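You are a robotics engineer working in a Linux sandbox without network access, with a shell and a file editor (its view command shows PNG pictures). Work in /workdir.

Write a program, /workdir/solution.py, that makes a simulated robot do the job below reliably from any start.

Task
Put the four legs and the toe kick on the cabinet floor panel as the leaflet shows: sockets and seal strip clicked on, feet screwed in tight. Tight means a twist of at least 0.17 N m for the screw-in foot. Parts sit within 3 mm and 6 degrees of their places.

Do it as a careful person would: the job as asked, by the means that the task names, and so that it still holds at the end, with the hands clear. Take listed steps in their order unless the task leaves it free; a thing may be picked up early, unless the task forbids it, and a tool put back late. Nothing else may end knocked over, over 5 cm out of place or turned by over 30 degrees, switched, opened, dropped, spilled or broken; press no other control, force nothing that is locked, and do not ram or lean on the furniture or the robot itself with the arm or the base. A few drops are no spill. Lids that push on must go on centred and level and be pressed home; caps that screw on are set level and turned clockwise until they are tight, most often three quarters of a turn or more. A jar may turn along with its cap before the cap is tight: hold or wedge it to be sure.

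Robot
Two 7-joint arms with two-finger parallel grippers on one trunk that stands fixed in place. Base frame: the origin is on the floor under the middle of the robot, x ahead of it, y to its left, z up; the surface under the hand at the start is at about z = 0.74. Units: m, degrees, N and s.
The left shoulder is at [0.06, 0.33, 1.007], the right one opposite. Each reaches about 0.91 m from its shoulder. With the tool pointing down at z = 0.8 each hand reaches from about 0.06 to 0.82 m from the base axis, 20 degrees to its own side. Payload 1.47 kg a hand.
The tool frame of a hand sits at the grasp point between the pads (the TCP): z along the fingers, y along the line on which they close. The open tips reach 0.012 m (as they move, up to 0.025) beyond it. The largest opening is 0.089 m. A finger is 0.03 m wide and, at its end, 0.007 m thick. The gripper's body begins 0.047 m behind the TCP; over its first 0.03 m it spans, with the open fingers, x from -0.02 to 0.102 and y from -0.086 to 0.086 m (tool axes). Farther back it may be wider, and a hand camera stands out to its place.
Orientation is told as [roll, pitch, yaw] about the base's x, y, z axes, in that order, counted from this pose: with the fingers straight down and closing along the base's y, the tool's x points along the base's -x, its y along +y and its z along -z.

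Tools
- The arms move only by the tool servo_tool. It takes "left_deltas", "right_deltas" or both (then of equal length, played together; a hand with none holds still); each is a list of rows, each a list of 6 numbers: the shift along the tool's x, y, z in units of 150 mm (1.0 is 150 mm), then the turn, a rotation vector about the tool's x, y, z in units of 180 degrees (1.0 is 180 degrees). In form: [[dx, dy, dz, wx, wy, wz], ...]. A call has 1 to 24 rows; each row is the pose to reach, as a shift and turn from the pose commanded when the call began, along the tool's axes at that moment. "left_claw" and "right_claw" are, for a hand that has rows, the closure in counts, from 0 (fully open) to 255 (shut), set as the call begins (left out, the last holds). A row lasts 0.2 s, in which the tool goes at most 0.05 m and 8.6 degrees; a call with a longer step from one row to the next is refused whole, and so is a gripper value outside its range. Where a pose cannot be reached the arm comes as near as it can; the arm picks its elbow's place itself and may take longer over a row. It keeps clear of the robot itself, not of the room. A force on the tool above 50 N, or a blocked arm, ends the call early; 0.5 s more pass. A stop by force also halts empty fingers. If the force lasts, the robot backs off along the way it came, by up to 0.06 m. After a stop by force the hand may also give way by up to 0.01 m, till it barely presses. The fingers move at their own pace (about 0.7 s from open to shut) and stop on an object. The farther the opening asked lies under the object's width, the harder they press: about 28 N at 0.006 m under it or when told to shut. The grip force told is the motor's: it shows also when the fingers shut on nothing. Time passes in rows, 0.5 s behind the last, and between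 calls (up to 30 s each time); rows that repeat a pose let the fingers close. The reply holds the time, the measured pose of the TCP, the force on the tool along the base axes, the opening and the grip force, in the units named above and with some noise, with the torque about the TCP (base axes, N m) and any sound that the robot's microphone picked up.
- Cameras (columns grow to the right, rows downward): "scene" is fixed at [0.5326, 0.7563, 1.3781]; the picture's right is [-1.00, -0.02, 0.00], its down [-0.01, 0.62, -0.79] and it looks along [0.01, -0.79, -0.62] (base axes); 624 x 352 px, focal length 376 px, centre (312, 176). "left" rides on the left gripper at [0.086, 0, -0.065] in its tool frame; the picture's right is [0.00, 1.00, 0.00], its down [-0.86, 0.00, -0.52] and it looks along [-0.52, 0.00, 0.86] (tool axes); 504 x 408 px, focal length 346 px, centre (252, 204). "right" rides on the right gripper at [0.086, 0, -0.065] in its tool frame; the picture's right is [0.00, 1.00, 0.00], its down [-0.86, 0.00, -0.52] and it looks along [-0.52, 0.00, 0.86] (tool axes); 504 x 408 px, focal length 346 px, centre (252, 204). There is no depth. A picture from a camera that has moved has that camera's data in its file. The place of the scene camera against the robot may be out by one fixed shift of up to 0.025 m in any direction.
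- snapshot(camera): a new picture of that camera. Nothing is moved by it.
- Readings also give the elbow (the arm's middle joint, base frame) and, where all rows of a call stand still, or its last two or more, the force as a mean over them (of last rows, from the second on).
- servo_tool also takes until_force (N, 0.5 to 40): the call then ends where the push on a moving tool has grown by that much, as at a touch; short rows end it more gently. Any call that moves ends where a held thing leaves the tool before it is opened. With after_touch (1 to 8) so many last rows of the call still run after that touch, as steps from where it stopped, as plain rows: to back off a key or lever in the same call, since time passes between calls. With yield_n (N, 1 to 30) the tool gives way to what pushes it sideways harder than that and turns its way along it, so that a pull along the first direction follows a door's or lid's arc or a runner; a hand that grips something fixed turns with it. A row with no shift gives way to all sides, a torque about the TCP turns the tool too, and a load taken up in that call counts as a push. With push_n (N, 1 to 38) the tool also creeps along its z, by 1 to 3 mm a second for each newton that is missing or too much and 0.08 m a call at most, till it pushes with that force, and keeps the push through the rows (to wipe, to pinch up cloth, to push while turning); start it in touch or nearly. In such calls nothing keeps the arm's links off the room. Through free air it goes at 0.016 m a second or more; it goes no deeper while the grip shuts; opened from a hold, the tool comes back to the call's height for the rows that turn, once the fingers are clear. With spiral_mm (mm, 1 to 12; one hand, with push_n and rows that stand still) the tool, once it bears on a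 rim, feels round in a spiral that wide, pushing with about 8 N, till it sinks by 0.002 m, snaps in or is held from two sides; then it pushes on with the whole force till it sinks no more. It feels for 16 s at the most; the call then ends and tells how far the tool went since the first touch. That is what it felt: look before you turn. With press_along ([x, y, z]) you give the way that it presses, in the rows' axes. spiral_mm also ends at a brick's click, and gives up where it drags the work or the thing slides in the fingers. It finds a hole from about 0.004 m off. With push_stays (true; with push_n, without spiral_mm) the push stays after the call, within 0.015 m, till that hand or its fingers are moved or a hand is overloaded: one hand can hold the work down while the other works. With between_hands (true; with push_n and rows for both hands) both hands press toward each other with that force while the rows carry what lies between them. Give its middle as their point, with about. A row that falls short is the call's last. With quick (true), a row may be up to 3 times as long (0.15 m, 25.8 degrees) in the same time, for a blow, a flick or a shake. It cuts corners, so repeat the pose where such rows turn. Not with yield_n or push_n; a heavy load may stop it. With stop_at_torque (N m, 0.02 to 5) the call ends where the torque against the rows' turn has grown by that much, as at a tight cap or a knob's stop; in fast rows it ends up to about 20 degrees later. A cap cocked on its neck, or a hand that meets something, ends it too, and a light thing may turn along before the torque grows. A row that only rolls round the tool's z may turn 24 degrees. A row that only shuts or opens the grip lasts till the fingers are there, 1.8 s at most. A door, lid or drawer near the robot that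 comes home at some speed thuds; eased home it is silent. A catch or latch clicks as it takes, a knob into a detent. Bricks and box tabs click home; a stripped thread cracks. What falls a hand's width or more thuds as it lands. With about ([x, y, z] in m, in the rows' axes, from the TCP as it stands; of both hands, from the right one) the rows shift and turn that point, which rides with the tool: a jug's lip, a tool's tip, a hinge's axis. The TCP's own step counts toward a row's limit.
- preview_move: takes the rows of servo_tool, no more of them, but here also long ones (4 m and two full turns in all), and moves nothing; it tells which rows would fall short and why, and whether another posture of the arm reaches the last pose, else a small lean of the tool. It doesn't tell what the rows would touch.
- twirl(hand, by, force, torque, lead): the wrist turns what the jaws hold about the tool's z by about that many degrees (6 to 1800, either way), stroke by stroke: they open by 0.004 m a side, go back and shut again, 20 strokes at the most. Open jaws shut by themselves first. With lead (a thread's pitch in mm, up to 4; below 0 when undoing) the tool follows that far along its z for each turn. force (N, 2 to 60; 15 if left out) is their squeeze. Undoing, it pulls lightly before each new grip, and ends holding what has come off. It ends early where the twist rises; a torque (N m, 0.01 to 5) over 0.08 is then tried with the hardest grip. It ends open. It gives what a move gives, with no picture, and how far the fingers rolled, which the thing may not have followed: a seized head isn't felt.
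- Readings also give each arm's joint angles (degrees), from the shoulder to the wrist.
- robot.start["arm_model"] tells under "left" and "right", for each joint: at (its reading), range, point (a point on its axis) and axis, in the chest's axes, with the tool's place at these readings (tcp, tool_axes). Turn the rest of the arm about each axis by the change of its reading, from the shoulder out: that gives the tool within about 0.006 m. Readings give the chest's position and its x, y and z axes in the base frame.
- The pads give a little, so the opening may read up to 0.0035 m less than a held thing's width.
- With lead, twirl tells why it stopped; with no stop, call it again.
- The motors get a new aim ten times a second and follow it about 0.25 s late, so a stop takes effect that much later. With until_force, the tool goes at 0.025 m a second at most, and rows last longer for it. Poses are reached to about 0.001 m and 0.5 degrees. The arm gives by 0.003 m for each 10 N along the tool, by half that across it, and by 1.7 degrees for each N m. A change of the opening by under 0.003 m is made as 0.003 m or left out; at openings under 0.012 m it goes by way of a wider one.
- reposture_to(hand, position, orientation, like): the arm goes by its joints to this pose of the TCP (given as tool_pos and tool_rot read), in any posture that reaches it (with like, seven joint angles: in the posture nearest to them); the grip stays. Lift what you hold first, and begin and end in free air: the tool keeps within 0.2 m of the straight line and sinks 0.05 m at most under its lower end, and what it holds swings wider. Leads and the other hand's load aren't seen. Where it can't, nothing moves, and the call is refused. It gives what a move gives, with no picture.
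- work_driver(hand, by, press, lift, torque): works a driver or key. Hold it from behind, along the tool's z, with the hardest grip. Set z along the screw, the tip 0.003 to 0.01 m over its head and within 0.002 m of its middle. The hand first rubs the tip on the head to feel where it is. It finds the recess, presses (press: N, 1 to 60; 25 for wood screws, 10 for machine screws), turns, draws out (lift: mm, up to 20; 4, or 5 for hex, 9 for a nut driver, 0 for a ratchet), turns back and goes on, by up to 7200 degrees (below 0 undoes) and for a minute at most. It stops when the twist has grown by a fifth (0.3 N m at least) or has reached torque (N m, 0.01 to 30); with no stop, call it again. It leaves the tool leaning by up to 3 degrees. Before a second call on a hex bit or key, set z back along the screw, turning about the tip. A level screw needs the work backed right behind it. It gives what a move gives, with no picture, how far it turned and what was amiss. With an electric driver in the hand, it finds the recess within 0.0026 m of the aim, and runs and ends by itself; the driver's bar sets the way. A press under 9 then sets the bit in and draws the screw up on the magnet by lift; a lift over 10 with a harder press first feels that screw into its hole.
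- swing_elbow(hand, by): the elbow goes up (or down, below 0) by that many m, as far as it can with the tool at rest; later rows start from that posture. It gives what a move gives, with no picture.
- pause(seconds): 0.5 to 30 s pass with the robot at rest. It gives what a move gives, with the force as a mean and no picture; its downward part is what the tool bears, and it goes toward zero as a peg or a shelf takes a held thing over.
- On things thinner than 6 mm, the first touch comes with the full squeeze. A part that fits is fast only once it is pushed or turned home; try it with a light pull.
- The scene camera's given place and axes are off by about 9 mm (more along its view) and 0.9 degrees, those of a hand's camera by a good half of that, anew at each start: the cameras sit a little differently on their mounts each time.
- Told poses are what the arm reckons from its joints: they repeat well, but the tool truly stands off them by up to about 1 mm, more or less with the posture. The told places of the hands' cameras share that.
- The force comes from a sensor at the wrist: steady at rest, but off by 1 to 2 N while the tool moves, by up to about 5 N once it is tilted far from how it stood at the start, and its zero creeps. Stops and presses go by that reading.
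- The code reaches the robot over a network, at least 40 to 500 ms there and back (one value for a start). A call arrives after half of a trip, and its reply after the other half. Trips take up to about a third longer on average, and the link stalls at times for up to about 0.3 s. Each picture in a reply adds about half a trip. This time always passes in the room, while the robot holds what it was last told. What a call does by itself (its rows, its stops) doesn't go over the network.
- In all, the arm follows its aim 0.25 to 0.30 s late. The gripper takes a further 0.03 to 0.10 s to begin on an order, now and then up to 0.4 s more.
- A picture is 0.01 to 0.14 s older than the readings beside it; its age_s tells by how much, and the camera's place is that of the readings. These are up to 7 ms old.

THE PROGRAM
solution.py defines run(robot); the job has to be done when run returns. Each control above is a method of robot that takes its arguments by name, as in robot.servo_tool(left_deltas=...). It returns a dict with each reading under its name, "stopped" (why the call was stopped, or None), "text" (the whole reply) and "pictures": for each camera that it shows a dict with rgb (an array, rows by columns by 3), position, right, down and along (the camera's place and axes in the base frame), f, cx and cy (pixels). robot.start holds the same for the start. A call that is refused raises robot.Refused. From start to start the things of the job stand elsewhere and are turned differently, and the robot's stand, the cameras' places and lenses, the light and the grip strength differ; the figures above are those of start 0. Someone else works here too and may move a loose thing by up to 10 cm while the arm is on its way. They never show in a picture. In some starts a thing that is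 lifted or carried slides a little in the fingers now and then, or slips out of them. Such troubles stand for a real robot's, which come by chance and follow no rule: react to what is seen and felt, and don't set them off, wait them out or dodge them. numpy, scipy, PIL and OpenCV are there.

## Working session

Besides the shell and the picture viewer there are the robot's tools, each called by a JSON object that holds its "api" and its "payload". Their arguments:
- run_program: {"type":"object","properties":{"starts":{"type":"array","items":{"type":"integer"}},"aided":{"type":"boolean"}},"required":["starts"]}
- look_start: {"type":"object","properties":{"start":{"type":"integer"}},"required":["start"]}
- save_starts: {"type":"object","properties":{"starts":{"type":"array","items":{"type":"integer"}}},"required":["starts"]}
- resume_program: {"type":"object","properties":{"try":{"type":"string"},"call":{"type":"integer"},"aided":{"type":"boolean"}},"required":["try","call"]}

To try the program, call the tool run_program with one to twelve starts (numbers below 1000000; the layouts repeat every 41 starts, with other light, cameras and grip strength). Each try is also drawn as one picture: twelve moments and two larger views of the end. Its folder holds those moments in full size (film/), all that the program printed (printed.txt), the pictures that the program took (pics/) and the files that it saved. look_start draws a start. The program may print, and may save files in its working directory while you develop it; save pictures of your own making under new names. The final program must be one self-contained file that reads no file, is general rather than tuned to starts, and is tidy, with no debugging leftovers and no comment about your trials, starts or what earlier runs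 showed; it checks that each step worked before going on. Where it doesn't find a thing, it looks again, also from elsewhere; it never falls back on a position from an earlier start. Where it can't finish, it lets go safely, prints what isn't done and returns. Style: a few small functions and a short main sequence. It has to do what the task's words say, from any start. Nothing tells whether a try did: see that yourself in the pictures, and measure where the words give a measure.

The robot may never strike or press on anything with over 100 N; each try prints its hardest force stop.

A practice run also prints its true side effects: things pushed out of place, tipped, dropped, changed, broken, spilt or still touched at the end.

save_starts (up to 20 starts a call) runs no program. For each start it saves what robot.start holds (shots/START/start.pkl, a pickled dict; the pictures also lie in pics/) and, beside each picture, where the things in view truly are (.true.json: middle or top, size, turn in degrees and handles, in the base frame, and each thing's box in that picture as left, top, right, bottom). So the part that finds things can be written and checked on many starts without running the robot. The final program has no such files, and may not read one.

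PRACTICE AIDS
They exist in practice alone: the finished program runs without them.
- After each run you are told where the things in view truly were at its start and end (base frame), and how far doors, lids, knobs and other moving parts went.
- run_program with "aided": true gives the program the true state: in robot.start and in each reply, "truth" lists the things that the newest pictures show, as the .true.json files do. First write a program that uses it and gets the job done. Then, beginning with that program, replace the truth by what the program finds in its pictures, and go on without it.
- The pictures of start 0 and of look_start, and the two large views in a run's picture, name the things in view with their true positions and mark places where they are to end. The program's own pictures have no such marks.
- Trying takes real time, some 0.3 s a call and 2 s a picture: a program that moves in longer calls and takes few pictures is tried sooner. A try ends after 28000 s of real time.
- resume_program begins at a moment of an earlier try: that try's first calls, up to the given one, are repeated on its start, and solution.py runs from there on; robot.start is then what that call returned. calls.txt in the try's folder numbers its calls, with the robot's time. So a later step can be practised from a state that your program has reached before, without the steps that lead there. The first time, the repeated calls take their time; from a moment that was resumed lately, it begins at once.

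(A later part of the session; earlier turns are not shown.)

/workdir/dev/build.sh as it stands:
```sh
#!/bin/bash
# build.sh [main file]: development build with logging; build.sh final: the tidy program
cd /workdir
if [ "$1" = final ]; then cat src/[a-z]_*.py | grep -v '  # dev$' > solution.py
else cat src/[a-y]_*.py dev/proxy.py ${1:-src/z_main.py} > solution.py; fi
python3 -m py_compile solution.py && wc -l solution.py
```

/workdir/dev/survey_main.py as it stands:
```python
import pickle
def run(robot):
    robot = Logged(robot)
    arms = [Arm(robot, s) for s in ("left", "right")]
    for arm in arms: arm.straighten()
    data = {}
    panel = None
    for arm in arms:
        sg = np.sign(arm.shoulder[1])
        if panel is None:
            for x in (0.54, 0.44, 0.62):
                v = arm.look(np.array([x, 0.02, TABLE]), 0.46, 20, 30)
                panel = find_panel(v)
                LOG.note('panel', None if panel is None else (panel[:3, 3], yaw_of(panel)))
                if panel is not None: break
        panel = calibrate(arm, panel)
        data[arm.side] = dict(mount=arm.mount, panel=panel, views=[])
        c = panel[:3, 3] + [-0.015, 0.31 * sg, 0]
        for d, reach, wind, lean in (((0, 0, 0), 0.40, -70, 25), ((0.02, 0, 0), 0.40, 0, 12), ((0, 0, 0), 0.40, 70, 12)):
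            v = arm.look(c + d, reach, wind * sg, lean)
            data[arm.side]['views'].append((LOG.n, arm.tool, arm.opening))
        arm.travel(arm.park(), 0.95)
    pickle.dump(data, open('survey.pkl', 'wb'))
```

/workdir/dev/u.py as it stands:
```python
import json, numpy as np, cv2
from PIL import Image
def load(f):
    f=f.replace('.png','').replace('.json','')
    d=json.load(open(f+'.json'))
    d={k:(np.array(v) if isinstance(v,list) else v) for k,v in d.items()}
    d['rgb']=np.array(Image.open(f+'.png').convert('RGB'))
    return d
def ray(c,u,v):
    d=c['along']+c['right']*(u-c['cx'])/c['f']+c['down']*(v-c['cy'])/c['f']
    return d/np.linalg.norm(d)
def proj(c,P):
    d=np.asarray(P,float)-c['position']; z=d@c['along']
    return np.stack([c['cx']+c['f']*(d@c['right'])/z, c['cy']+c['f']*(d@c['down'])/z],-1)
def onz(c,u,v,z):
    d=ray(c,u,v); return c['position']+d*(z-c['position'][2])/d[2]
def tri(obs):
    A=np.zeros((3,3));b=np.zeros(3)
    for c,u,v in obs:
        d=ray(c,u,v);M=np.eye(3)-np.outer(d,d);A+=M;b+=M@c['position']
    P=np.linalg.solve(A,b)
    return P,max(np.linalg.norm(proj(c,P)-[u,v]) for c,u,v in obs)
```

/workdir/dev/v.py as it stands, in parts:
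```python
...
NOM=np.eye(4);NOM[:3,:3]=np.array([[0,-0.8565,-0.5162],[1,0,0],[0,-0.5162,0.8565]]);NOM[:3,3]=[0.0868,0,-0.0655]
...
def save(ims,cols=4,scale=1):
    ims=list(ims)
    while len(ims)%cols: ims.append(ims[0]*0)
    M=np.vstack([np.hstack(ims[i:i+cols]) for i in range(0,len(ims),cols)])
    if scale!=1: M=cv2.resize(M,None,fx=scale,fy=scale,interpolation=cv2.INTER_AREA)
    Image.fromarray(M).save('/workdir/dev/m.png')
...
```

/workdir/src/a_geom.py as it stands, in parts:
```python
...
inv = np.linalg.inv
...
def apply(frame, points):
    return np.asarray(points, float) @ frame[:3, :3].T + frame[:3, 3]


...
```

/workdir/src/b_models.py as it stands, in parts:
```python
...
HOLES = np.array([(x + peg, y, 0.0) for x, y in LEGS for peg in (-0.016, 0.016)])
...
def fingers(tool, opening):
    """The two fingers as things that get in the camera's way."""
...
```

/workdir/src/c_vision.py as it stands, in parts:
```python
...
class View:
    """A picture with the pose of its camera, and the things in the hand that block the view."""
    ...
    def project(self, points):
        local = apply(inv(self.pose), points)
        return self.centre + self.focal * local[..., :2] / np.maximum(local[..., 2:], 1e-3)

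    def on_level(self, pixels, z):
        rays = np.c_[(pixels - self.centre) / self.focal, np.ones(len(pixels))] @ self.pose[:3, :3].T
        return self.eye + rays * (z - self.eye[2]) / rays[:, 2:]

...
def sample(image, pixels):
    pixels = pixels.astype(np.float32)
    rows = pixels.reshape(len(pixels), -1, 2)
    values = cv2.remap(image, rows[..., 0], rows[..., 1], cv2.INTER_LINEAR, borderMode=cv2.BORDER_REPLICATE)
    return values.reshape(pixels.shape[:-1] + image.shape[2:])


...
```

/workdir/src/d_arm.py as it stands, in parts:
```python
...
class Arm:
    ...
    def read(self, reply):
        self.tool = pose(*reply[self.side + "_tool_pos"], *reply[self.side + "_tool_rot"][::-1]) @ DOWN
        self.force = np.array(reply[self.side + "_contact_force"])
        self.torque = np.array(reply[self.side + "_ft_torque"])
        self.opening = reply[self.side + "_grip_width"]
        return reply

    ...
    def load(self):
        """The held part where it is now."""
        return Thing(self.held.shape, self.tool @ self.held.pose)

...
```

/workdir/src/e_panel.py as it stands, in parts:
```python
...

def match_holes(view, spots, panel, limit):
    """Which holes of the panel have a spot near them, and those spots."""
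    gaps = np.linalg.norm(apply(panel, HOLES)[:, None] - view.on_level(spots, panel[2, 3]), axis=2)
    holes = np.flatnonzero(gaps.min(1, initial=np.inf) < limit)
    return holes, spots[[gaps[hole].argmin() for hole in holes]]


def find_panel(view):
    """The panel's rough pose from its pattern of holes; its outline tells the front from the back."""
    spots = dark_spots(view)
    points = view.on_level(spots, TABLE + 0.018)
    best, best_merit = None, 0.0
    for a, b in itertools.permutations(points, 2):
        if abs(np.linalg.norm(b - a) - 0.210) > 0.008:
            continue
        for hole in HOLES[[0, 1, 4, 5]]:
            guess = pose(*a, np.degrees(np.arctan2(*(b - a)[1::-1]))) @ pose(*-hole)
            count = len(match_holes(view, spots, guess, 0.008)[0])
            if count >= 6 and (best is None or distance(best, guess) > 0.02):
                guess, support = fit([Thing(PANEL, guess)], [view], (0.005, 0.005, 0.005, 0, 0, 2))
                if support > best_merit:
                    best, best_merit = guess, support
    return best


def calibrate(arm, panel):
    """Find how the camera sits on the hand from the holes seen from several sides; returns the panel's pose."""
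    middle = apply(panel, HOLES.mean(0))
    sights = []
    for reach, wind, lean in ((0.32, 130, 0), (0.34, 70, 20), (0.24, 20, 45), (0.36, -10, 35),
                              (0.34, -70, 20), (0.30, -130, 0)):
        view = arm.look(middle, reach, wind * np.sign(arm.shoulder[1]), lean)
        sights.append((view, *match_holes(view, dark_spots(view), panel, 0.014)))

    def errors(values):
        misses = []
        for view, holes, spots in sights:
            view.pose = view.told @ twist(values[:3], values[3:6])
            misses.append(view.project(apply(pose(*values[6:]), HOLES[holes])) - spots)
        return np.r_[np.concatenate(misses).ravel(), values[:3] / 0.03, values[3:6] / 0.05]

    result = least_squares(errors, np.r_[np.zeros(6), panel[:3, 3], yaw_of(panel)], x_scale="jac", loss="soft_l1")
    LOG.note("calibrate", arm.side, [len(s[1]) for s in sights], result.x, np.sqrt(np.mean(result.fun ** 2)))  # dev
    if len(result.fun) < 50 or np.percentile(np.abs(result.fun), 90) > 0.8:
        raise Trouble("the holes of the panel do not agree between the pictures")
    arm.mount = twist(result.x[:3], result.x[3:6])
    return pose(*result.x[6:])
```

View /workdir/dev/m.png

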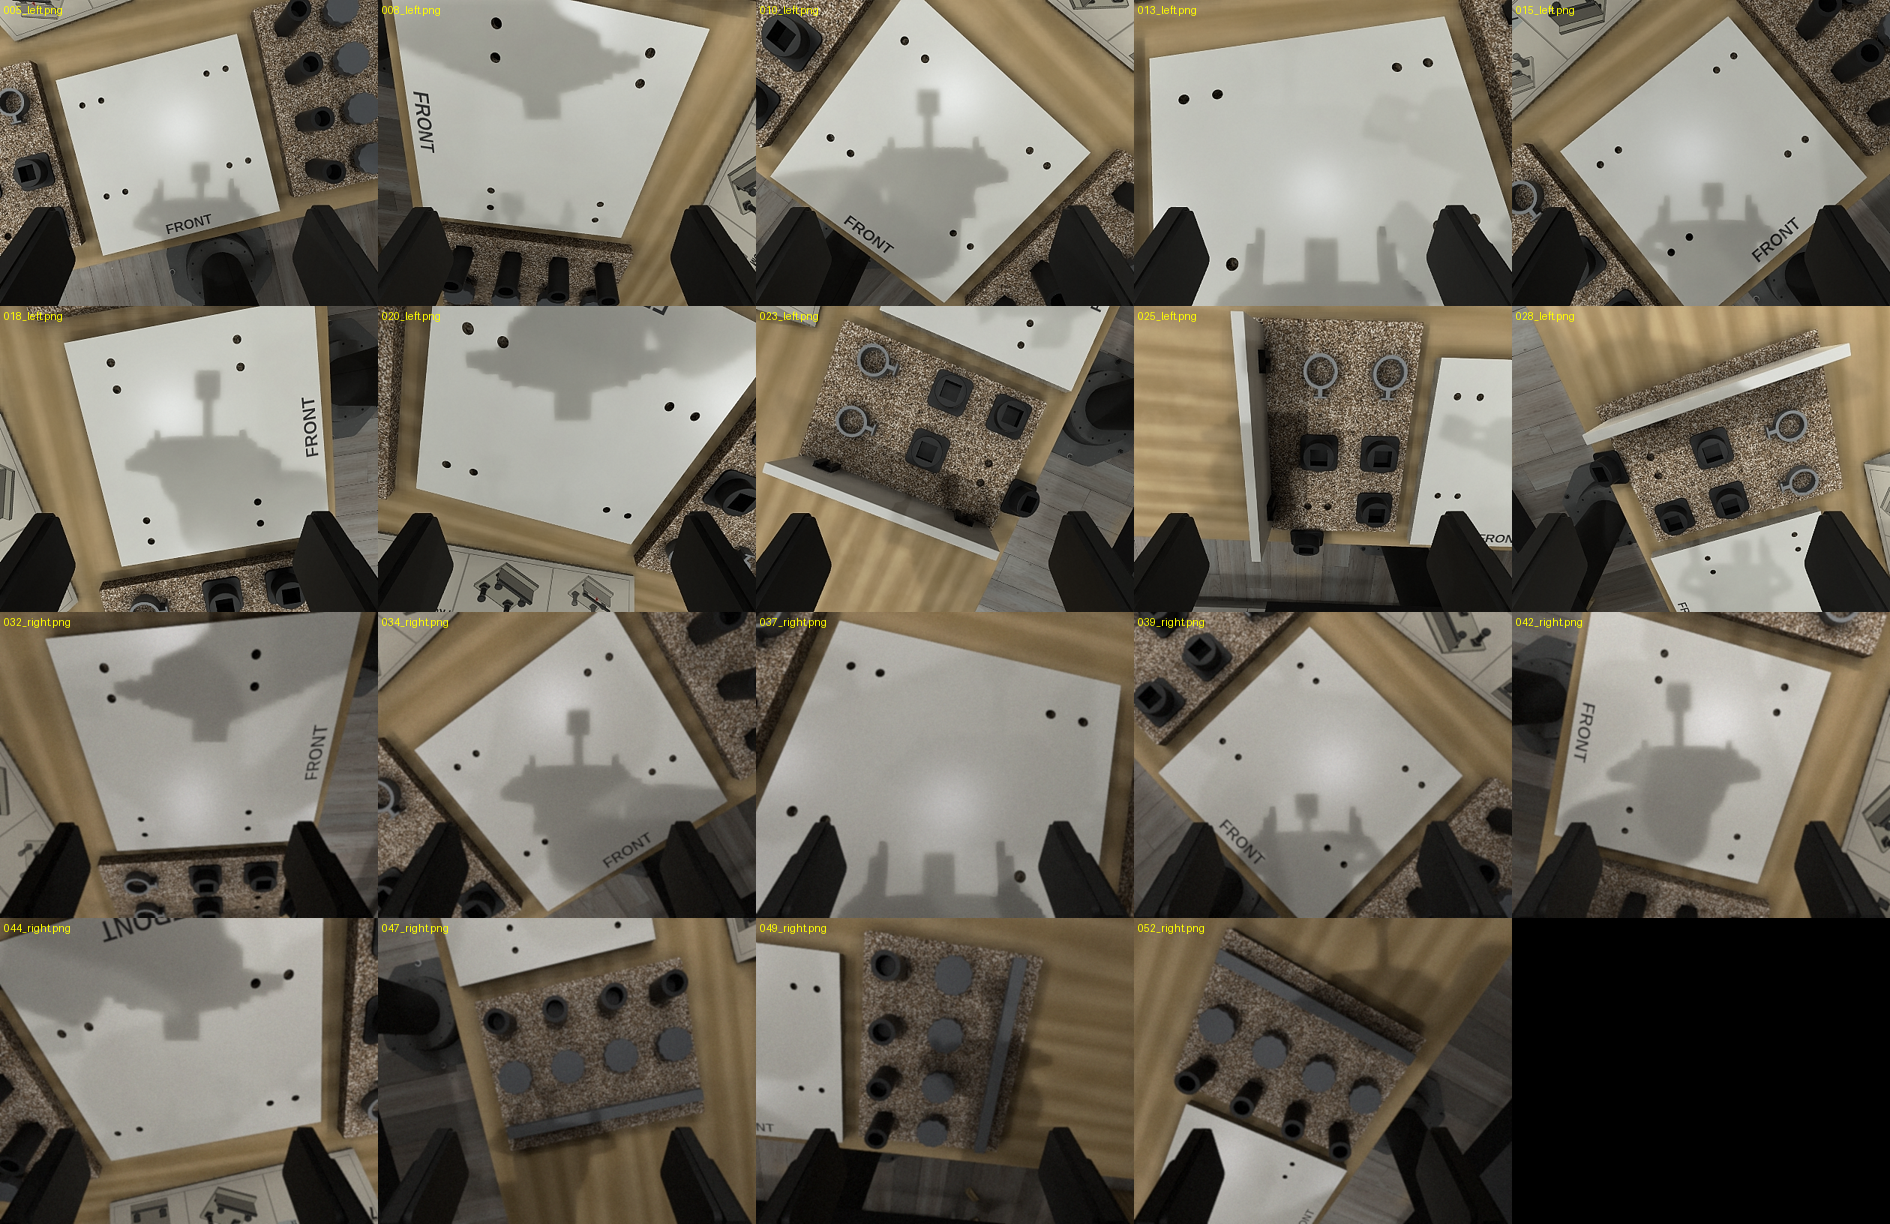

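```bash
cd /workdir; python3 - <<'E'
s=open('src/e_panel.py').read()
a=s.index('def match_holes'); b=s.index('def find_panel')
s=s[:a]+'''def match_holes(view, spots, panel, slack):
    """Pair holes with spots, for the shift of the panel within the slack that pairs the most."""
    offsets = view.on_level(spots, panel[2, 3]) - apply(panel, HOLES)[:, None]
    shifts = [np.zeros(3), *offsets[np.linalg.norm(offsets, axis=2) < slack]]
    holes, matches = max((np.nonzero(np.linalg.norm(offsets - shift, axis=2) < 0.009) for shift in shifts),
                         key=lambda pairs: len(pairs[0]))
    return holes, spots[matches]


'''+s[b:]
s=s.replace("match_holes(view, spots, guess, 0.008)","match_holes(view, spots, guess, 0.0)").replace("panel, 0.014)","panel, 0.04)")
s=s.replace("0.210) > 0.008","0.210) > 0.010")
open('src/e_panel.py','w').write(s)
E
dev/build.sh dev/survey_main.py
```

```text
548 solution.py
```

{"api": "run_program", "payload": {"starts": [1,3,6,9,13,16,20,22,27,29]}}

```text
start 1: the program ran to its end; ended at 95 s after 42 calls; force stops 0; side effects: none; picture: runs/011_start1/film.png
truly, at the start (base frame, m): cabinet floor panel middle [0.637, -0.001, 0.749], turned -90.0 degrees; leg tube middle [0.512, -0.217, 0.782], turned -93.0 degrees; leg tube middle [0.59, -0.221, 0.782], turned -93.0 degrees; leg tube middle [0.667, -0.225, 0.782], turned -93.0 degrees; leg tube middle [0.745, -0.229, 0.782], turned -93.0 degrees; toe kick clip middle [0.712, 0.32, 0.768], turned -101.0 degrees; toe kick clip middle [0.695, 0.232, 0.768], turned -101.0 degrees; toe kick middle [0.64, 0.413, 0.796], turned 169.0 degrees; leg socket middle [0.515, 0.359, 0.766], turned -101.0 degrees; screw-in foot middle [0.507, -0.296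, 0.768], turned -93.0 degrees; leg socket middle [0.498, 0.271, 0.766], turned -101.0 degrees; screw-in foot middle [0.585, -0.301, 0.768], turned -93.0 degrees; leg socket middle [0.605, 0.341, 0.766], turned -101.0 degrees; screw-in foot middle [0.663, -0.305, 0.768], turned -93.0 degrees; leg socket middle [0.588, 0.253, 0.766], turned -101.0 degrees; screw-in foot middle [0.741, -0.309, 0.768], turned -93.0 degrees
truly, at the end (base frame, m): cabinet floor panel middle [0.637, -0.001, 0.749], turned -90.0 degrees; leg tube middle [0.512, -0.217, 0.782], turned -93.0 degrees; leg tube middle [0.59, -0.221, 0.782], turned -93.0 degrees; leg tube middle [0.667, -0.225, 0.782], turned -93.0 degrees; leg tube middle [0.745, -0.229, 0.782], turned -93.0 degrees; toe kick clip middle [0.712, 0.32, 0.768], turned -101.0 degrees; toe kick clip middle [0.695, 0.232, 0.768], turned -101.0 degrees; toe kick middle [0.64, 0.413, 0.796], turned 169.0 degrees; leg socket middle [0.515, 0.359, 0.766], turned -101.0 degrees; screw-in foot middle [0.507, -0.296, 0.768], turned -93.0 degrees; leg socket middle [0.498, 0.271, 0.766], turned -101.0 degrees; screw-in foot middle [0.585, -0.301, 0.768], turned -93.0 degrees; leg socket middle [0.605, 0.341, 0.766], turned -101.0 degrees; screw-in foot middle [0.663, -0.305, 0.768], turned -93.0 degrees; leg socket middle [0.588, 0.253, 0.766], turned -101.0 degrees; screw-in foot middle [0.741, -0.309, 0.768], turned -93.0 degrees

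start 3: the program ran to its end; ended at 73 s after 42 calls; force stops 0; side effects: none; picture: runs/011_start3/film.png
truly, at the start (base frame, m): cabinet floor panel middle [0.422, -0.003, 0.749], turned -93.0 degrees; leg tube middle [0.304, -0.238, 0.782], turned -89.0 degrees; leg tube middle [0.382, -0.237, 0.782], turned -89.0 degrees; leg tube middle [0.46, -0.235, 0.782], turned -89.0 degrees; leg tube middle [0.538, -0.233, 0.782], turned -89.0 degrees; toe kick clip middle [0.488, 0.33, 0.768], turned -90.0 degrees; toe kick clip middle [0.489, 0.24, 0.768], turned -90.0 degrees; toe kick middle [0.398, 0.407, 0.796], turned -180.0 degrees; leg socket middle [0.287, 0.329, 0.766], turned -90.0 degrees; screw-in foot middle [0.306, -0.318, 0.768], turned -89.0 degrees; leg socket middle [0.288, 0.239, 0.766], turned -90.0 degrees; screw-in foot middle [0.384, -0.316, 0.768], turned -89.0 degrees; leg socket middle [0.379, 0.329, 0.766], turned -90.0 degrees; screw-in foot middle [0.462, -0.315, 0.768], turned -89.0 degrees; leg socket middle [0.38, 0.239, 0.766], turned -90.0 degrees; screw-in foot middle [0.54, -0.313, 0.768], turned -89.0 degrees
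truly, at the end (base frame, m): cabinet floor panel middle [0.422, -0.003, 0.749], turned -93.0 degrees; leg tube middle [0.304, -0.238, 0.782], turned -89.0 degrees; leg tube middle [0.382, -0.237, 0.782], turned -89.0 degrees; leg tube middle [0.46, -0.235, 0.782], turned -89.0 degrees; toe kick clip middle [0.488, 0.33, 0.768], turned -90.0 degrees; toe kick clip middle [0.489, 0.24, 0.768], turned -90.0 degrees; toe kick middle [0.398, 0.407, 0.796], turned -180.0 degrees; leg socket middle [0.287, 0.329, 0.766], turned -90.0 degrees; screw-in foot middle [0.306, -0.318, 0.768], turned -89.0 degrees; leg socket middle [0.288, 0.239, 0.766], turned -90.0 degrees; screw-in foot middle [0.384, -0.316, 0.768], turned -89.0 degrees; leg socket middle [0.379, 0.329, 0.766], turned -90.0 degrees; screw-in foot middle [0.462, -0.315, 0.768], turned -89.0 degrees; leg socket middle [0.38, 0.239, 0.766], turned -90.0 degrees; seal strip middle [0.425, -0.399, 0.774], turned 1.0 degrees; socket board middle [0.399, 0.319, 0.75], turned -90.0 degrees

start 6: the program ran to its end; ended at 71 s after 42 calls; force stops 0; side effects: none; picture: runs/011_start6/film.png
truly, at the start (base frame, m): cabinet floor panel middle [0.62, 0.0, 0.749], turned -90.0 degrees; leg tube middle [0.513, -0.218, 0.782], turned -92.0 degrees; leg tube middle [0.591, -0.221, 0.782], turned -92.0 degrees; leg tube middle [0.669, -0.224, 0.782], turned -92.0 degrees; leg tube middle [0.747, -0.227, 0.782], turned -92.0 degrees; toe kick clip middle [0.705, 0.33, 0.768], turned -83.0 degrees; toe kick clip middle [0.717, 0.24, 0.768], turned -83.0 degrees; toe kick middle [0.608, 0.395, 0.796], turned -173.0 degrees; leg socket middle [0.506, 0.305, 0.766], turned -83.0 degrees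; screw-in foot middle [0.51, -0.298, 0.768], turned -92.0 degrees; leg socket middle [0.517, 0.215, 0.766], turned -83.0 degrees; screw-in foot middle [0.588, -0.301, 0.768], turned -92.0 degrees; leg socket middle [0.597, 0.316, 0.766], turned -83.0 degrees; screw-in foot middle [0.666, -0.304, 0.768], turned -92.0 degrees; leg socket middle [0.609, 0.227, 0.766], turned -83.0 degrees; screw-in foot middle [0.744, -0.307, 0.768], turned -92.0 degrees
truly, at the end (base frame, m): cabinet floor panel middle [0.62, 0.0, 0.749], turned -90.0 degrees; leg tube middle [0.513, -0.218, 0.782], turned -92.0 degrees; leg tube middle [0.591, -0.221, 0.782], turned -92.0 degrees; leg tube middle [0.669, -0.224, 0.782], turned -92.0 degrees; leg tube middle [0.747, -0.227, 0.782], turned -92.0 degrees; toe kick clip middle [0.705, 0.33, 0.768], turned -83.0 degrees; toe kick clip middle [0.717, 0.24, 0.768], turned -83.0 degrees; toe kick middle [0.608, 0.395, 0.796], turned -173.0 degrees; leg socket middle [0.506, 0.305, 0.766], turned -83.0 degrees; screw-in foot middle [0.51, -0.298, 0.768], turned -92.0 degrees; leg socket middle [0.517, 0.215, 0.766], turned -83.0 degrees; screw-in foot middle [0.588, -0.301, 0.768], turned -92.0 degrees; leg socket middle [0.597, 0.316, 0.766], turned -83.0 degrees; screw-in foot middle [0.666, -0.304, 0.768], turned -92.0 degrees; leg socket middle [0.609, 0.227, 0.766], turned -83.0 degrees; screw-in foot middle [0.744, -0.307, 0.768], turned -92.0 degrees

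start 9: the program ran to its end; ended at 83 s after 42 calls; force stops 0; side effects: none; picture: runs/011_start9/film.png
truly, at the start (base frame, m): cabinet floor panel middle [0.583, 0.038, 0.749], turned -91.0 degrees; leg tube middle [0.457, -0.198, 0.782], turned -87.0 degrees; leg tube middle [0.535, -0.194, 0.782], turned -87.0 degrees; leg tube middle [0.612, -0.191, 0.782], turned -87.0 degrees; leg tube middle [0.69, -0.187, 0.782], turned -87.0 degrees; toe kick clip middle [0.647, 0.378, 0.768], turned -93.0 degrees; toe kick clip middle [0.642, 0.288, 0.768], turned -93.0 degrees; toe kick middle [0.562, 0.46, 0.796], turned 177.0 degrees; leg socket middle [0.446, 0.389, 0.766], turned -93.0 degrees; screw-in foot middle [0.461, -0.278, 0.768], turned -87.0 degrees; leg socket middle [0.441, 0.299, 0.766], turned -93.0 degrees; screw-in foot middle [0.539, -0.274, 0.768], turned -87.0 degrees; leg socket middle [0.538, 0.384, 0.766], turned -93.0 degrees; screw-in foot middle [0.616, -0.27, 0.768], turned -87.0 degrees; leg socket middle [0.533, 0.294, 0.766], turned -93.0 degrees; screw-in foot middle [0.694, -0.267, 0.768], turned -87.0 degrees
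truly, at the end (base frame, m): cabinet floor panel middle [0.583, 0.038, 0.749], turned -91.0 degrees; leg tube middle [0.457, -0.198, 0.782], turned -87.0 degrees; leg tube middle [0.535, -0.194, 0.782], turned -87.0 degrees; leg tube middle [0.612, -0.191, 0.782], turned -87.0 degrees; leg tube middle [0.69, -0.187, 0.782], turned -87.0 degrees; toe kick clip middle [0.647, 0.378, 0.768], turned -93.0 degrees; toe kick clip middle [0.642, 0.288, 0.768], turned -93.0 degrees; toe kick middle [0.562, 0.46, 0.796], turned 177.0 degrees; leg socket middle [0.446, 0.389, 0.766], turned -93.0 degrees; screw-in foot middle [0.461, -0.278, 0.768], turned -87.0 degrees; leg socket middle [0.441, 0.299, 0.766], turned -93.0 degrees; screw-in foot middle [0.539, -0.274, 0.768], turned -87.0 degrees; leg socket middle [0.538, 0.384, 0.766], turned -93.0 degrees; screw-in foot middle [0.616, -0.27, 0.768], turned -87.0 degrees; leg socket middle [0.533, 0.294, 0.766], turned -93.0 degrees; screw-in foot middle [0.694, -0.267, 0.768], turned -87.0 degrees

start 13: the program ran to its end; ended at 78 s after 42 calls; force stops 0; side effects: none; picture: runs/011_start13/film.png
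truly, at the start (base frame, m): cabinet floor panel middle [0.612, 0.117, 0.749], turned -97.0 degrees; leg tube middle [0.508, -0.127, 0.782], turned -90.0 degrees; leg tube middle [0.586, -0.127, 0.782], turned -90.0 degrees; leg tube middle [0.664, -0.127, 0.782], turned -90.0 degrees; leg tube middle [0.742, -0.127, 0.782], turned -90.0 degrees; toe kick clip middle [0.702, 0.435, 0.768], turned -92.0 degrees; toe kick clip middle [0.699, 0.345, 0.768], turned -92.0 degrees; toe kick middle [0.615, 0.515, 0.796], turned 178.0 degrees; leg socket middle [0.501, 0.442, 0.766], turned -92.0 degrees; screw-in foot middle [0.508, -0.207, 0.768], turned -90.0 degrees; leg socket middle [0.498, 0.352, 0.766], turned -92.0 degrees; screw-in foot middle [0.586, -0.207, 0.768], turned -90.0 degrees; leg socket middle [0.593, 0.438, 0.766], turned -92.0 degrees; screw-in foot middle [0.664, -0.207, 0.768], turned -90.0 degrees; leg socket middle [0.59, 0.349, 0.766], turned -92.0 degrees; screw-in foot middle [0.742, -0.207, 0.768], turned -90.0 degrees
truly, at the end (base frame, m): cabinet floor panel middle [0.612, 0.117, 0.749], turned -97.0 degrees; leg tube middle [0.508, -0.127, 0.782], turned -90.0 degrees; leg tube middle [0.586, -0.127, 0.782], turned -90.0 degrees; leg tube middle [0.664, -0.127, 0.782], turned -90.0 degrees; leg tube middle [0.742, -0.127, 0.782], turned -90.0 degrees; toe kick clip middle [0.702, 0.435, 0.768], turned -92.0 degrees; toe kick clip middle [0.699, 0.345, 0.768], turned -92.0 degrees; toe kick middle [0.615, 0.515, 0.796], turned 178.0 degrees; leg socket middle [0.501, 0.442, 0.766], turned -92.0 degrees; screw-in foot middle [0.508, -0.207, 0.768], turned -90.0 degrees; leg socket middle [0.498, 0.352, 0.766], turned -92.0 degrees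; screw-in foot middle [0.586, -0.207, 0.768], turned -90.0 degrees; leg socket middle [0.593, 0.438, 0.766], turned -92.0 degrees; screw-in foot middle [0.664, -0.207, 0.768], turned -90.0 degrees; leg socket middle [0.59, 0.349, 0.766], turned -92.0 degrees; screw-in foot middle [0.742, -0.207, 0.768], turned -90.0 degrees

start 16: the program ran to its end; ended at 93 s after 42 calls; force stops 0; side effects: none; picture: runs/011_start16/film.png
truly, at the start (base frame, m): cabinet floor panel middle [0.561, 0.112, 0.749], turned 0.0 degrees; leg tube middle [0.457, -0.133, 0.782], turned -90.0 degrees; leg tube middle [0.535, -0.133, 0.782], turned -90.0 degrees; leg tube middle [0.613, -0.133, 0.782], turned -90.0 degrees; leg tube middle [0.691, -0.132, 0.782], turned -90.0 degrees; toe kick clip middle [0.666, 0.426, 0.768], turned -92.0 degrees; toe kick clip middle [0.663, 0.336, 0.768], turned -92.0 degrees; toe kick middle [0.58, 0.506, 0.796], turned 178.0 degrees; leg socket middle [0.466, 0.433, 0.766], turned -92.0 degrees; screw-in foot middle [0.457, -0.213, 0.768], turned -90.0 degrees; leg socket middle [0.463, 0.343, 0.766], turned -92.0 degrees; screw-in foot middle [0.535, -0.213, 0.768], turned -90.0 degrees; leg socket middle [0.558, 0.429, 0.766], turned -92.0 degrees; screw-in foot middle [0.613, -0.213, 0.768], turned -90.0 degrees; leg socket middle [0.554, 0.339, 0.766], turned -92.0 degrees; screw-in foot middle [0.691, -0.212, 0.768], turned -90.0 degrees
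truly, at the end (base frame, m): cabinet floor panel middle [0.561, 0.112, 0.749], turned 0.0 degrees; leg tube middle [0.457, -0.133, 0.782], turned -90.0 degrees; leg tube middle [0.613, -0.133, 0.782], turned -90.0 degrees; leg tube middle [0.691, -0.132, 0.782], turned -90.0 degrees; toe kick clip middle [0.666, 0.426, 0.768], turned -92.0 degrees; toe kick clip middle [0.663, 0.336, 0.768], turned -92.0 degrees; toe kick middle [0.58, 0.506, 0.796], turned 178.0 degrees; leg socket middle [0.466, 0.433, 0.766], turned -92.0 degrees; screw-in foot middle [0.457, -0.213, 0.768], turned -90.0 degrees; leg socket middle [0.463, 0.343, 0.766], turned -92.0 degrees; leg socket middle [0.558, 0.429, 0.766], turned -92.0 degrees; leg socket middle [0.554, 0.339, 0.766], turned -92.0 degrees; screw-in foot middle [0.691, -0.212, 0.768], turned -90.0 degrees; seal strip middle [0.575, -0.296, 0.774], turned 0.0 degrees; socket board middle [0.577, 0.419, 0.75], turned -92.0 degrees

start 20: the program ran to its end; ended at 79 s after 44 calls; force stops 0; side effects: none; picture: runs/011_start20/film.png
truly, at the start (base frame, m): cabinet floor panel middle [0.389, 0.006, 0.749], turned 90.0 degrees; leg tube middle [0.313, -0.232, 0.782], turned -95.0 degrees; leg tube middle [0.391, -0.238, 0.782], turned -95.0 degrees; leg tube middle [0.468, -0.245, 0.782], turned -95.0 degrees; leg tube middle [0.546, -0.251, 0.782], turned -95.0 degrees; toe kick clip middle [0.53, 0.322, 0.768], turned -88.0 degrees; toe kick clip middle [0.533, 0.232, 0.768], turned -88.0 degrees; toe kick middle [0.439, 0.397, 0.796], turned -178.0 degrees; leg socket middle [0.329, 0.316, 0.766], turned -88.0 degrees; screw-in foot middle [0.306, -0.311, 0.768], turned -95.0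 degrees; leg socket middle [0.332, 0.226, 0.766], turned -88.0 degrees; screw-in foot middle [0.384, -0.318, 0.768], turned -95.0 degrees; leg socket middle [0.421, 0.319, 0.766], turned -88.0 degrees; screw-in foot middle [0.462, -0.324, 0.768], turned -95.0 degrees; leg socket middle [0.424, 0.229, 0.766], turned -88.0 degrees; screw-in foot middle [0.539, -0.331, 0.768], turned -95.0 degrees
truly, at the end (base frame, m): cabinet floor panel middle [0.389, 0.006, 0.749], turned 90.0 degrees; leg tube middle [0.313, -0.232, 0.782], turned -95.0 degrees; leg tube middle [0.391, -0.238, 0.782], turned -95.0 degrees; leg tube middle [0.468, -0.245, 0.782], turned -95.0 degrees; toe kick clip middle [0.53, 0.322, 0.768], turned -88.0 degrees; toe kick clip middle [0.533, 0.232, 0.768], turned -88.0 degrees; toe kick middle [0.439, 0.397, 0.796], turned -178.0 degrees; leg socket middle [0.329, 0.316, 0.766], turned -88.0 degrees; screw-in foot middle [0.306, -0.311, 0.768], turned -95.0 degrees; leg socket middle [0.332, 0.226, 0.766], turned -88.0 degrees; screw-in foot middle [0.384, -0.318, 0.768], turned -95.0 degrees; leg socket middle [0.421, 0.319, 0.766], turned -88.0 degrees; screw-in foot middle [0.462, -0.324, 0.768], turned -95.0 degrees; leg socket middle [0.424, 0.229, 0.766], turned -88.0 degrees; seal strip middle [0.416, -0.404, 0.774], turned -5.0 degrees; leg board middle [0.423, -0.319, 0.758], turned -95.0 degrees

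start 22: the program ran to its end; ended at 79 s after 42 calls; force stops 0; side effects: none; picture: runs/011_start22/film.png
truly, at the start (base frame, m): cabinet floor panel middle [0.604, 0.096, 0.749], turned 178.0 degrees; leg tube middle [0.508, -0.127, 0.782], turned -90.0 degrees; leg tube middle [0.586, -0.127, 0.782], turned -90.0 degrees; leg tube middle [0.664, -0.127, 0.782], turned -90.0 degrees; leg tube middle [0.742, -0.127, 0.782], turned -90.0 degrees; toe kick clip middle [0.697, 0.423, 0.768], turned -91.0 degrees; toe kick clip middle [0.696, 0.333, 0.768], turned -91.0 degrees; toe kick middle [0.609, 0.501, 0.796], turned 179.0 degrees; leg socket middle [0.496, 0.426, 0.766], turned -91.0 degrees; screw-in foot middle [0.508, -0.207, 0.768], turned -90.0 degrees; leg socket middle [0.495, 0.336, 0.766], turned -91.0 degrees; screw-in foot middle [0.586, -0.207, 0.768], turned -90.0 degrees; leg socket middle [0.588, 0.425, 0.766], turned -91.0 degrees; screw-in foot middle [0.664, -0.207, 0.768], turned -90.0 degrees; leg socket middle [0.587, 0.335, 0.766], turned -91.0 degrees; screw-in foot middle [0.742, -0.207, 0.768], turned -90.0 degrees
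truly, at the end (base frame, m): cabinet floor panel middle [0.604, 0.096, 0.749], turned 178.0 degrees; leg tube middle [0.508, -0.127, 0.782], turned -90.0 degrees; leg tube middle [0.586, -0.127, 0.782], turned -90.0 degrees; leg tube middle [0.664, -0.127, 0.782], turned -90.0 degrees; leg tube middle [0.742, -0.127, 0.782], turned -90.0 degrees; toe kick clip middle [0.697, 0.423, 0.768], turned -91.0 degrees; toe kick clip middle [0.696, 0.333, 0.768], turned -91.0 degrees; toe kick middle [0.609, 0.501, 0.796], turned 179.0 degrees; leg socket middle [0.496, 0.426, 0.766], turned -91.0 degrees; screw-in foot middle [0.508, -0.207, 0.768], turned -90.0 degrees; leg socket middle [0.495, 0.336, 0.766], turned -91.0 degrees; screw-in foot middle [0.586, -0.207, 0.768], turned -90.0 degrees; leg socket middle [0.588, 0.425, 0.766], turned -91.0 degrees; screw-in foot middle [0.664, -0.207, 0.768], turned -90.0 degrees; leg socket middle [0.587, 0.335, 0.766], turned -91.0 degrees; screw-in foot middle [0.742, -0.207, 0.768], turned -90.0 degrees

start 27: the program ran to its end; ended at 79 s after 42 calls; force stops 0; side effects: none; picture: runs/011_start27/film.png
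truly, at the start (base frame, m): cabinet floor panel middle [0.581, -0.115, 0.749], turned -88.0 degrees; leg tube middle [0.465, -0.336, 0.782], turned -92.0 degrees; leg tube middle [0.543, -0.339, 0.782], turned -92.0 degrees; leg tube middle [0.621, -0.342, 0.782], turned -92.0 degrees; leg tube middle [0.699, -0.345, 0.782], turned -92.0 degrees; toe kick clip middle [0.653, 0.225, 0.768], turned -90.0 degrees; toe kick clip middle [0.652, 0.135, 0.768], turned -90.0 degrees; toe kick middle [0.564, 0.302, 0.796], turned 180.0 degrees; leg socket middle [0.452, 0.225, 0.766], turned -90.0 degrees; screw-in foot middle [0.462, -0.416, 0.768], turned -92.0 degrees; leg socket middle [0.451, 0.135, 0.766], turned -90.0 degrees; screw-in foot middle [0.54, -0.419, 0.768], turned -92.0 degrees; leg socket middle [0.544, 0.225, 0.766], turned -90.0 degrees; screw-in foot middle [0.618, -0.422, 0.768], turned -92.0 degrees; leg socket middle [0.543, 0.135, 0.766], turned -90.0 degrees; screw-in foot middle [0.696, -0.425, 0.768], turned -92.0 degrees
truly, at the end (base frame, m): cabinet floor panel middle [0.581, -0.115, 0.749], turned -88.0 degrees; leg tube middle [0.543, -0.339, 0.782], turned -92.0 degrees; leg tube middle [0.621, -0.342, 0.782], turned -92.0 degrees; leg tube middle [0.699, -0.345, 0.782], turned -92.0 degrees; toe kick clip middle [0.653, 0.225, 0.768], turned -90.0 degrees; toe kick clip middle [0.652, 0.135, 0.768], turned -90.0 degrees; toe kick middle [0.564, 0.302, 0.796], turned 180.0 degrees; leg socket middle [0.452, 0.225, 0.766], turned -90.0 degrees; screw-in foot middle [0.462, -0.416, 0.768], turned -92.0 degrees; leg socket middle [0.451, 0.135, 0.766], turned -90.0 degrees; screw-in foot middle [0.54, -0.419, 0.768], turned -92.0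 degrees; leg socket middle [0.544, 0.225, 0.766], turned -90.0 degrees; screw-in foot middle [0.618, -0.422, 0.768], turned -92.0 degrees; leg socket middle [0.543, 0.135, 0.766], turned -90.0 degrees; screw-in foot middle [0.696, -0.425, 0.768], turned -92.0 degrees; seal strip middle [0.576, -0.504, 0.774], turned -2.0 degrees

start 29: the program ran to its end; ended at 81 s after 42 calls; force stops 0; side effects: none; picture: runs/011_start29/film.png
truly, at the start (base frame, m): cabinet floor panel middle [0.613, 0.12, 0.749], turned -87.0 degrees; leg tube middle [0.516, -0.116, 0.782], turned -93.0 degrees; leg tube middle [0.594, -0.119, 0.782], turned -93.0 degrees; leg tube middle [0.672, -0.122, 0.782], turned -93.0 degrees; leg tube middle [0.75, -0.126, 0.782], turned -93.0 degrees; toe kick clip middle [0.706, 0.436, 0.768], turned -87.0 degrees; toe kick clip middle [0.71, 0.346, 0.768], turned -87.0 degrees; toe kick middle [0.614, 0.509, 0.796], turned -177.0 degrees; leg socket middle [0.505, 0.427, 0.766], turned -87.0 degrees; screw-in foot middle [0.512, -0.195, 0.768], turned -93.0 degrees; leg socket middle [0.509, 0.337, 0.766], turned -87.0 degrees; screw-in foot middle [0.59, -0.199, 0.768], turned -93.0 degrees; leg socket middle [0.597, 0.431, 0.766], turned -87.0 degrees; screw-in foot middle [0.668, -0.202, 0.768], turned -93.0 degrees; leg socket middle [0.601, 0.341, 0.766], turned -87.0 degrees; screw-in foot middle [0.746, -0.206, 0.768], turned -93.0 degrees
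truly, at the end (base frame, m): cabinet floor panel middle [0.613, 0.12, 0.749], turned -87.0 degrees; leg tube middle [0.516, -0.116, 0.782], turned -93.0 degrees; leg tube middle [0.594, -0.119, 0.782], turned -93.0 degrees; leg tube middle [0.672, -0.122, 0.782], turned -93.0 degrees; leg tube middle [0.75, -0.126, 0.782], turned -93.0 degrees; toe kick clip middle [0.706, 0.436, 0.768], turned -87.0 degrees; toe kick clip middle [0.71, 0.346, 0.768], turned -87.0 degrees; toe kick middle [0.614, 0.509, 0.796], turned -177.0 degrees; leg socket middle [0.505, 0.427, 0.766], turned -87.0 degrees; screw-in foot middle [0.512, -0.195, 0.768], turned -93.0 degrees; leg socket middle [0.509, 0.337, 0.766], turned -87.0 degrees; screw-in foot middle [0.59, -0.199, 0.768], turned -93.0 degrees; leg socket middle [0.597, 0.431, 0.766], turned -87.0 degrees; screw-in foot middle [0.668, -0.202, 0.768], turned -93.0 degrees; leg socket middle [0.601, 0.341, 0.766], turned -87.0 degrees; screw-in foot middle [0.746, -0.206, 0.768], turned -93.0 degrees
```

```bash
cd /workdir; for d in runs/01[1-9]* runs/02*; do echo $d; grep '^#' $d/log.txt | cut -c1-200; grep -c reach $d/log.txt; done
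```

```text
runs/011_start1
# panel (array([ 0.6343, -0.0079,  0.7624]), np.float64(-90.0169630643238))
# calibrate left [8, 8, 6, 8, 8, 8] [ -0.0024  -0.0018   0.0031  -0.0001  -0.0069  -0.0016   0.6369  -0.0021   0.7589 -89.919 ] 0.13624700308890705
# calibrate right [8, 8, 4, 8, 8, 8] [  0.0009   0.0002   0.0107  -0.003    0.0077   0.0012   0.6364  -0.0013   0.7578 -90.0855] 0.1631407373430025
0
runs/011_start13
# panel (array([0.6186, 0.1152, 0.7549]), np.float64(-97.02531486128068))
# calibrate left [8, 8, 6, 8, 8, 8] [ -0.0033   0.0015  -0.0061  -0.0089   0.0074  -0.0062   0.6127   0.1167   0.759  -96.6195] 0.11458858837880728
# calibrate right [8, 8, 6, 8, 8, 8] [ -0.0006  -0.0013   0.003    0.0019  -0.0051  -0.0033   0.6124   0.1164   0.7568 -96.9299] 0.15443351010322087
0
runs/011_start16
# panel (array([0.5552, 0.1064, 0.7615]), np.float64(0.46334364291301294))
# calibrate left [8, 8, 7, 8, 8, 8] [-0.0031 -0.0057  0.0036 -0.0006 -0.0057  0.0098  0.5621  0.1116  0.758  -0.1207] 0.12995466388917054
# calibrate right [8, 8, 4, 8, 8, 8] [-0.0015 -0.0009  0.008   0.0064  0.0003 -0.0045  0.5596  0.1114  0.7579 -0.0828] 0.13778034577678322
0
runs/011_start20
# panel None
# panel (array([0.3921, 0.0034, 0.7621]), np.float64(89.93972592638706))
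# calibrate left [8, 8, 7, 8, 8, 8] [ 0.0003 -0.0009  0.003  -0.0095 -0.0036 -0.0049  0.3886  0.0064  0.7593 90.233 ] 0.38782201485170453
# calibrate right [8, 8, 7, 8, 8, 8] [-0.0003 -0.0005 -0.0035  0.0058 -0.0002 -0.0036  0.3887  0.0057  0.7589 89.7301] 0.0855050159966062
0
runs/011_start22
# panel (array([0.6062, 0.0943, 0.7552]), np.float64(178.51331935158004))
# calibrate left [8, 8, 6, 8, 8, 8] [  0.0009   0.0008  -0.0034  -0.0031  -0.0078   0.0067   0.6051   0.0971   0.759  178.0536] 0.2314280601352869
# calibrate right [8, 8, 4, 8, 8, 8] [  0.001   -0.0004  -0.0004  -0.0007  -0.0062  -0.0087   0.6045   0.0958   0.7581 177.9662] 0.11327764419664645
0
runs/011_start27
# panel (array([ 0.5875, -0.1104,  0.7598]), np.float64(-87.67184395156727))
# calibrate left [8, 8, 7, 8, 8, 8] [  0.003    0.0037   0.0013  -0.0011   0.0031   0.0031   0.5813  -0.1146   0.7588 -87.8068] 0.14503029699545844
# calibrate right [8, 8, 2, 6, 6, 6] [ -0.0022  -0.0011  -0.0148   0.0034  -0.0003   0.0003   0.5822  -0.1154   0.7591 -87.8014] 0.15661640056742246
0
runs/011_start29
# panel (array([0.6187, 0.117 , 0.7606]), np.float64(-86.86793682644812))
# calibrate left [8, 8, 5, 8, 8, 8] [ -0.0038   0.0013  -0.0001  -0.012    0.0031   0.0109   0.6131   0.1205   0.759  -87.5186] 0.1418391823196762
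# calibrate right [8, 8, 6, 8, 8, 8] [  0.001   -0.0024   0.0043  -0.0094  -0.0008   0.0077   0.6144   0.121    0.758  -87.5085] 0.1637268740227411
0
runs/011_start3
# panel (array([ 0.419 , -0.0054,  0.7676]), np.float64(-92.43493532394652))
# calibrate left [8, 8, 7, 8, 8, 8] [  0.0002  -0.0042   0.0084  -0.0035  -0.0039  -0.0023   0.4219  -0.0038   0.7583 -92.2516] 0.22637446627685096
# calibrate right [8, 8, 7, 8, 8, 8] [  0.0001  -0.0027   0.0087  -0.0022   0.012    0.0032   0.4209  -0.0039   0.7572 -92.4867] 0.16474111333008754
0
runs/011_start6
# panel (array([0.6171, 0.0005, 0.7617]), np.float64(-89.94134407741151))
# calibrate left [8, 8, 6, 8, 8, 8] [  0.0019  -0.0018   0.0044   0.0031  -0.0032   0.005    0.62    -0.0004   0.7576 -90.2401] 0.1737046328172691
# calibrate right [8, 8, 6, 8, 8, 8] [ -0.0008  -0.005    0.0049  -0.0027   0.0067   0.0039   0.6215  -0.0018   0.7583 -90.5214] 0.17271820792833711
0
runs/011_start9
# panel (array([0.5911, 0.0414, 0.7651]), np.float64(-90.63115328536553))
# calibrate left [8, 8, 5, 8, 8, 8] [  0.0026   0.0085   0.0057   0.0037   0.0029   0.0012   0.5835   0.0389   0.7592 -90.6746] 0.1259551967528335
# calibrate right [8, 8, 7, 8, 8, 8] [ -0.0016  -0.002    0.0037   0.002    0.0005  -0.0078   0.5843   0.0384   0.7583 -90.5548] 1.4388960917447222
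0
runs/02*grep: runs/02*/log.txt: No such file or directory
grep: runs/02*/log.txt: No such file or directory
```

```bash
cd /workdir; sed -i 's/x_scale="jac", loss="soft_l1")/x_scale="jac", loss="cauchy")/' src/e_panel.py; cat > dev/sv.py <<'E'
from v import *
import os
RUNS=sorted(glob.glob('/workdir/runs/01[01]_start*'),key=lambda d:int(d.split('start')[1]))
def survey(d,side):
    S=pickle.load(open(d+'/survey.pkl','rb'))[side]
    fs=sorted(f for f in glob.glob(d+f'/pics/*_{side}.png'))[-9:]
    vs=[]
    for f in fs:
        v=View(u.load(f),S['mount']); v.tool=v.told@inv(NOM); v.blockers=fingers(v.tool,0.0888); vs.append(v)
    return S,vs[:6],vs[6:]
E
cat > dev/t3.py <<'E'
from sv import *
ims=[]
for d in RUNS[::2]:
    row=[]
    for side in('left','right'):
        S,cal,vs=survey(d,side)
        c=cal[3]; white=np.median(sample(c.smooth,c.project(apply(S['panel'],np.c_[np.random.uniform(-.1,.1,(200,2)),np.zeros(200)]))),0)
        v=vs[0]; im=cv2.GaussianBlur(v.rgb,(0,0),1.5)/white*white.mean()
        ch=(im[...,0]-im[...,2])/(im[...,0]+im[...,2]+20)
        g=v.smooth.mean(2); rough=cv2.GaussianBlur(np.abs(g-cv2.GaussianBlur(g,(0,0),1.5)),(0,0),2)/(cv2.GaussianBlur(g,(0,0),2)+10)
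        ims+=[v.rgb.astype(np.uint8),cv2.applyColorMap(np.clip(ch*640+64,0,255).astype(np.uint8),cv2.COLORMAP_TURBO)[...,::-1]]
        print(d[-8:],side,white)
save(ims,4,0.75)
E
cd dev; python3 t3.py
```

```text
1_start1 left [199.9385 196.1366 184.7155]
1_start1 right [218.6507 214.2545 200.713 ]
1_start6 left [221.1284 219.1749 214.479 ]
1_start6 right [218.6613 216.7637 214.9447]
_start13 left [187.7849 185.4262 170.9354]
_start13 right [147.5759 140.7547 127.903 ]
_start16 left [214.7583 213.6159 208.3987]
_start16 right [201.5044 196.1928 186.8885]
_start22 left [180.5909 186.8292 192.5193]
_start22 right [206.4895 210.611  211.9691]
_start29 left [194.8647 197.595  196.1843]
_start29 right [184.9901 186.9585 183.2653]
```

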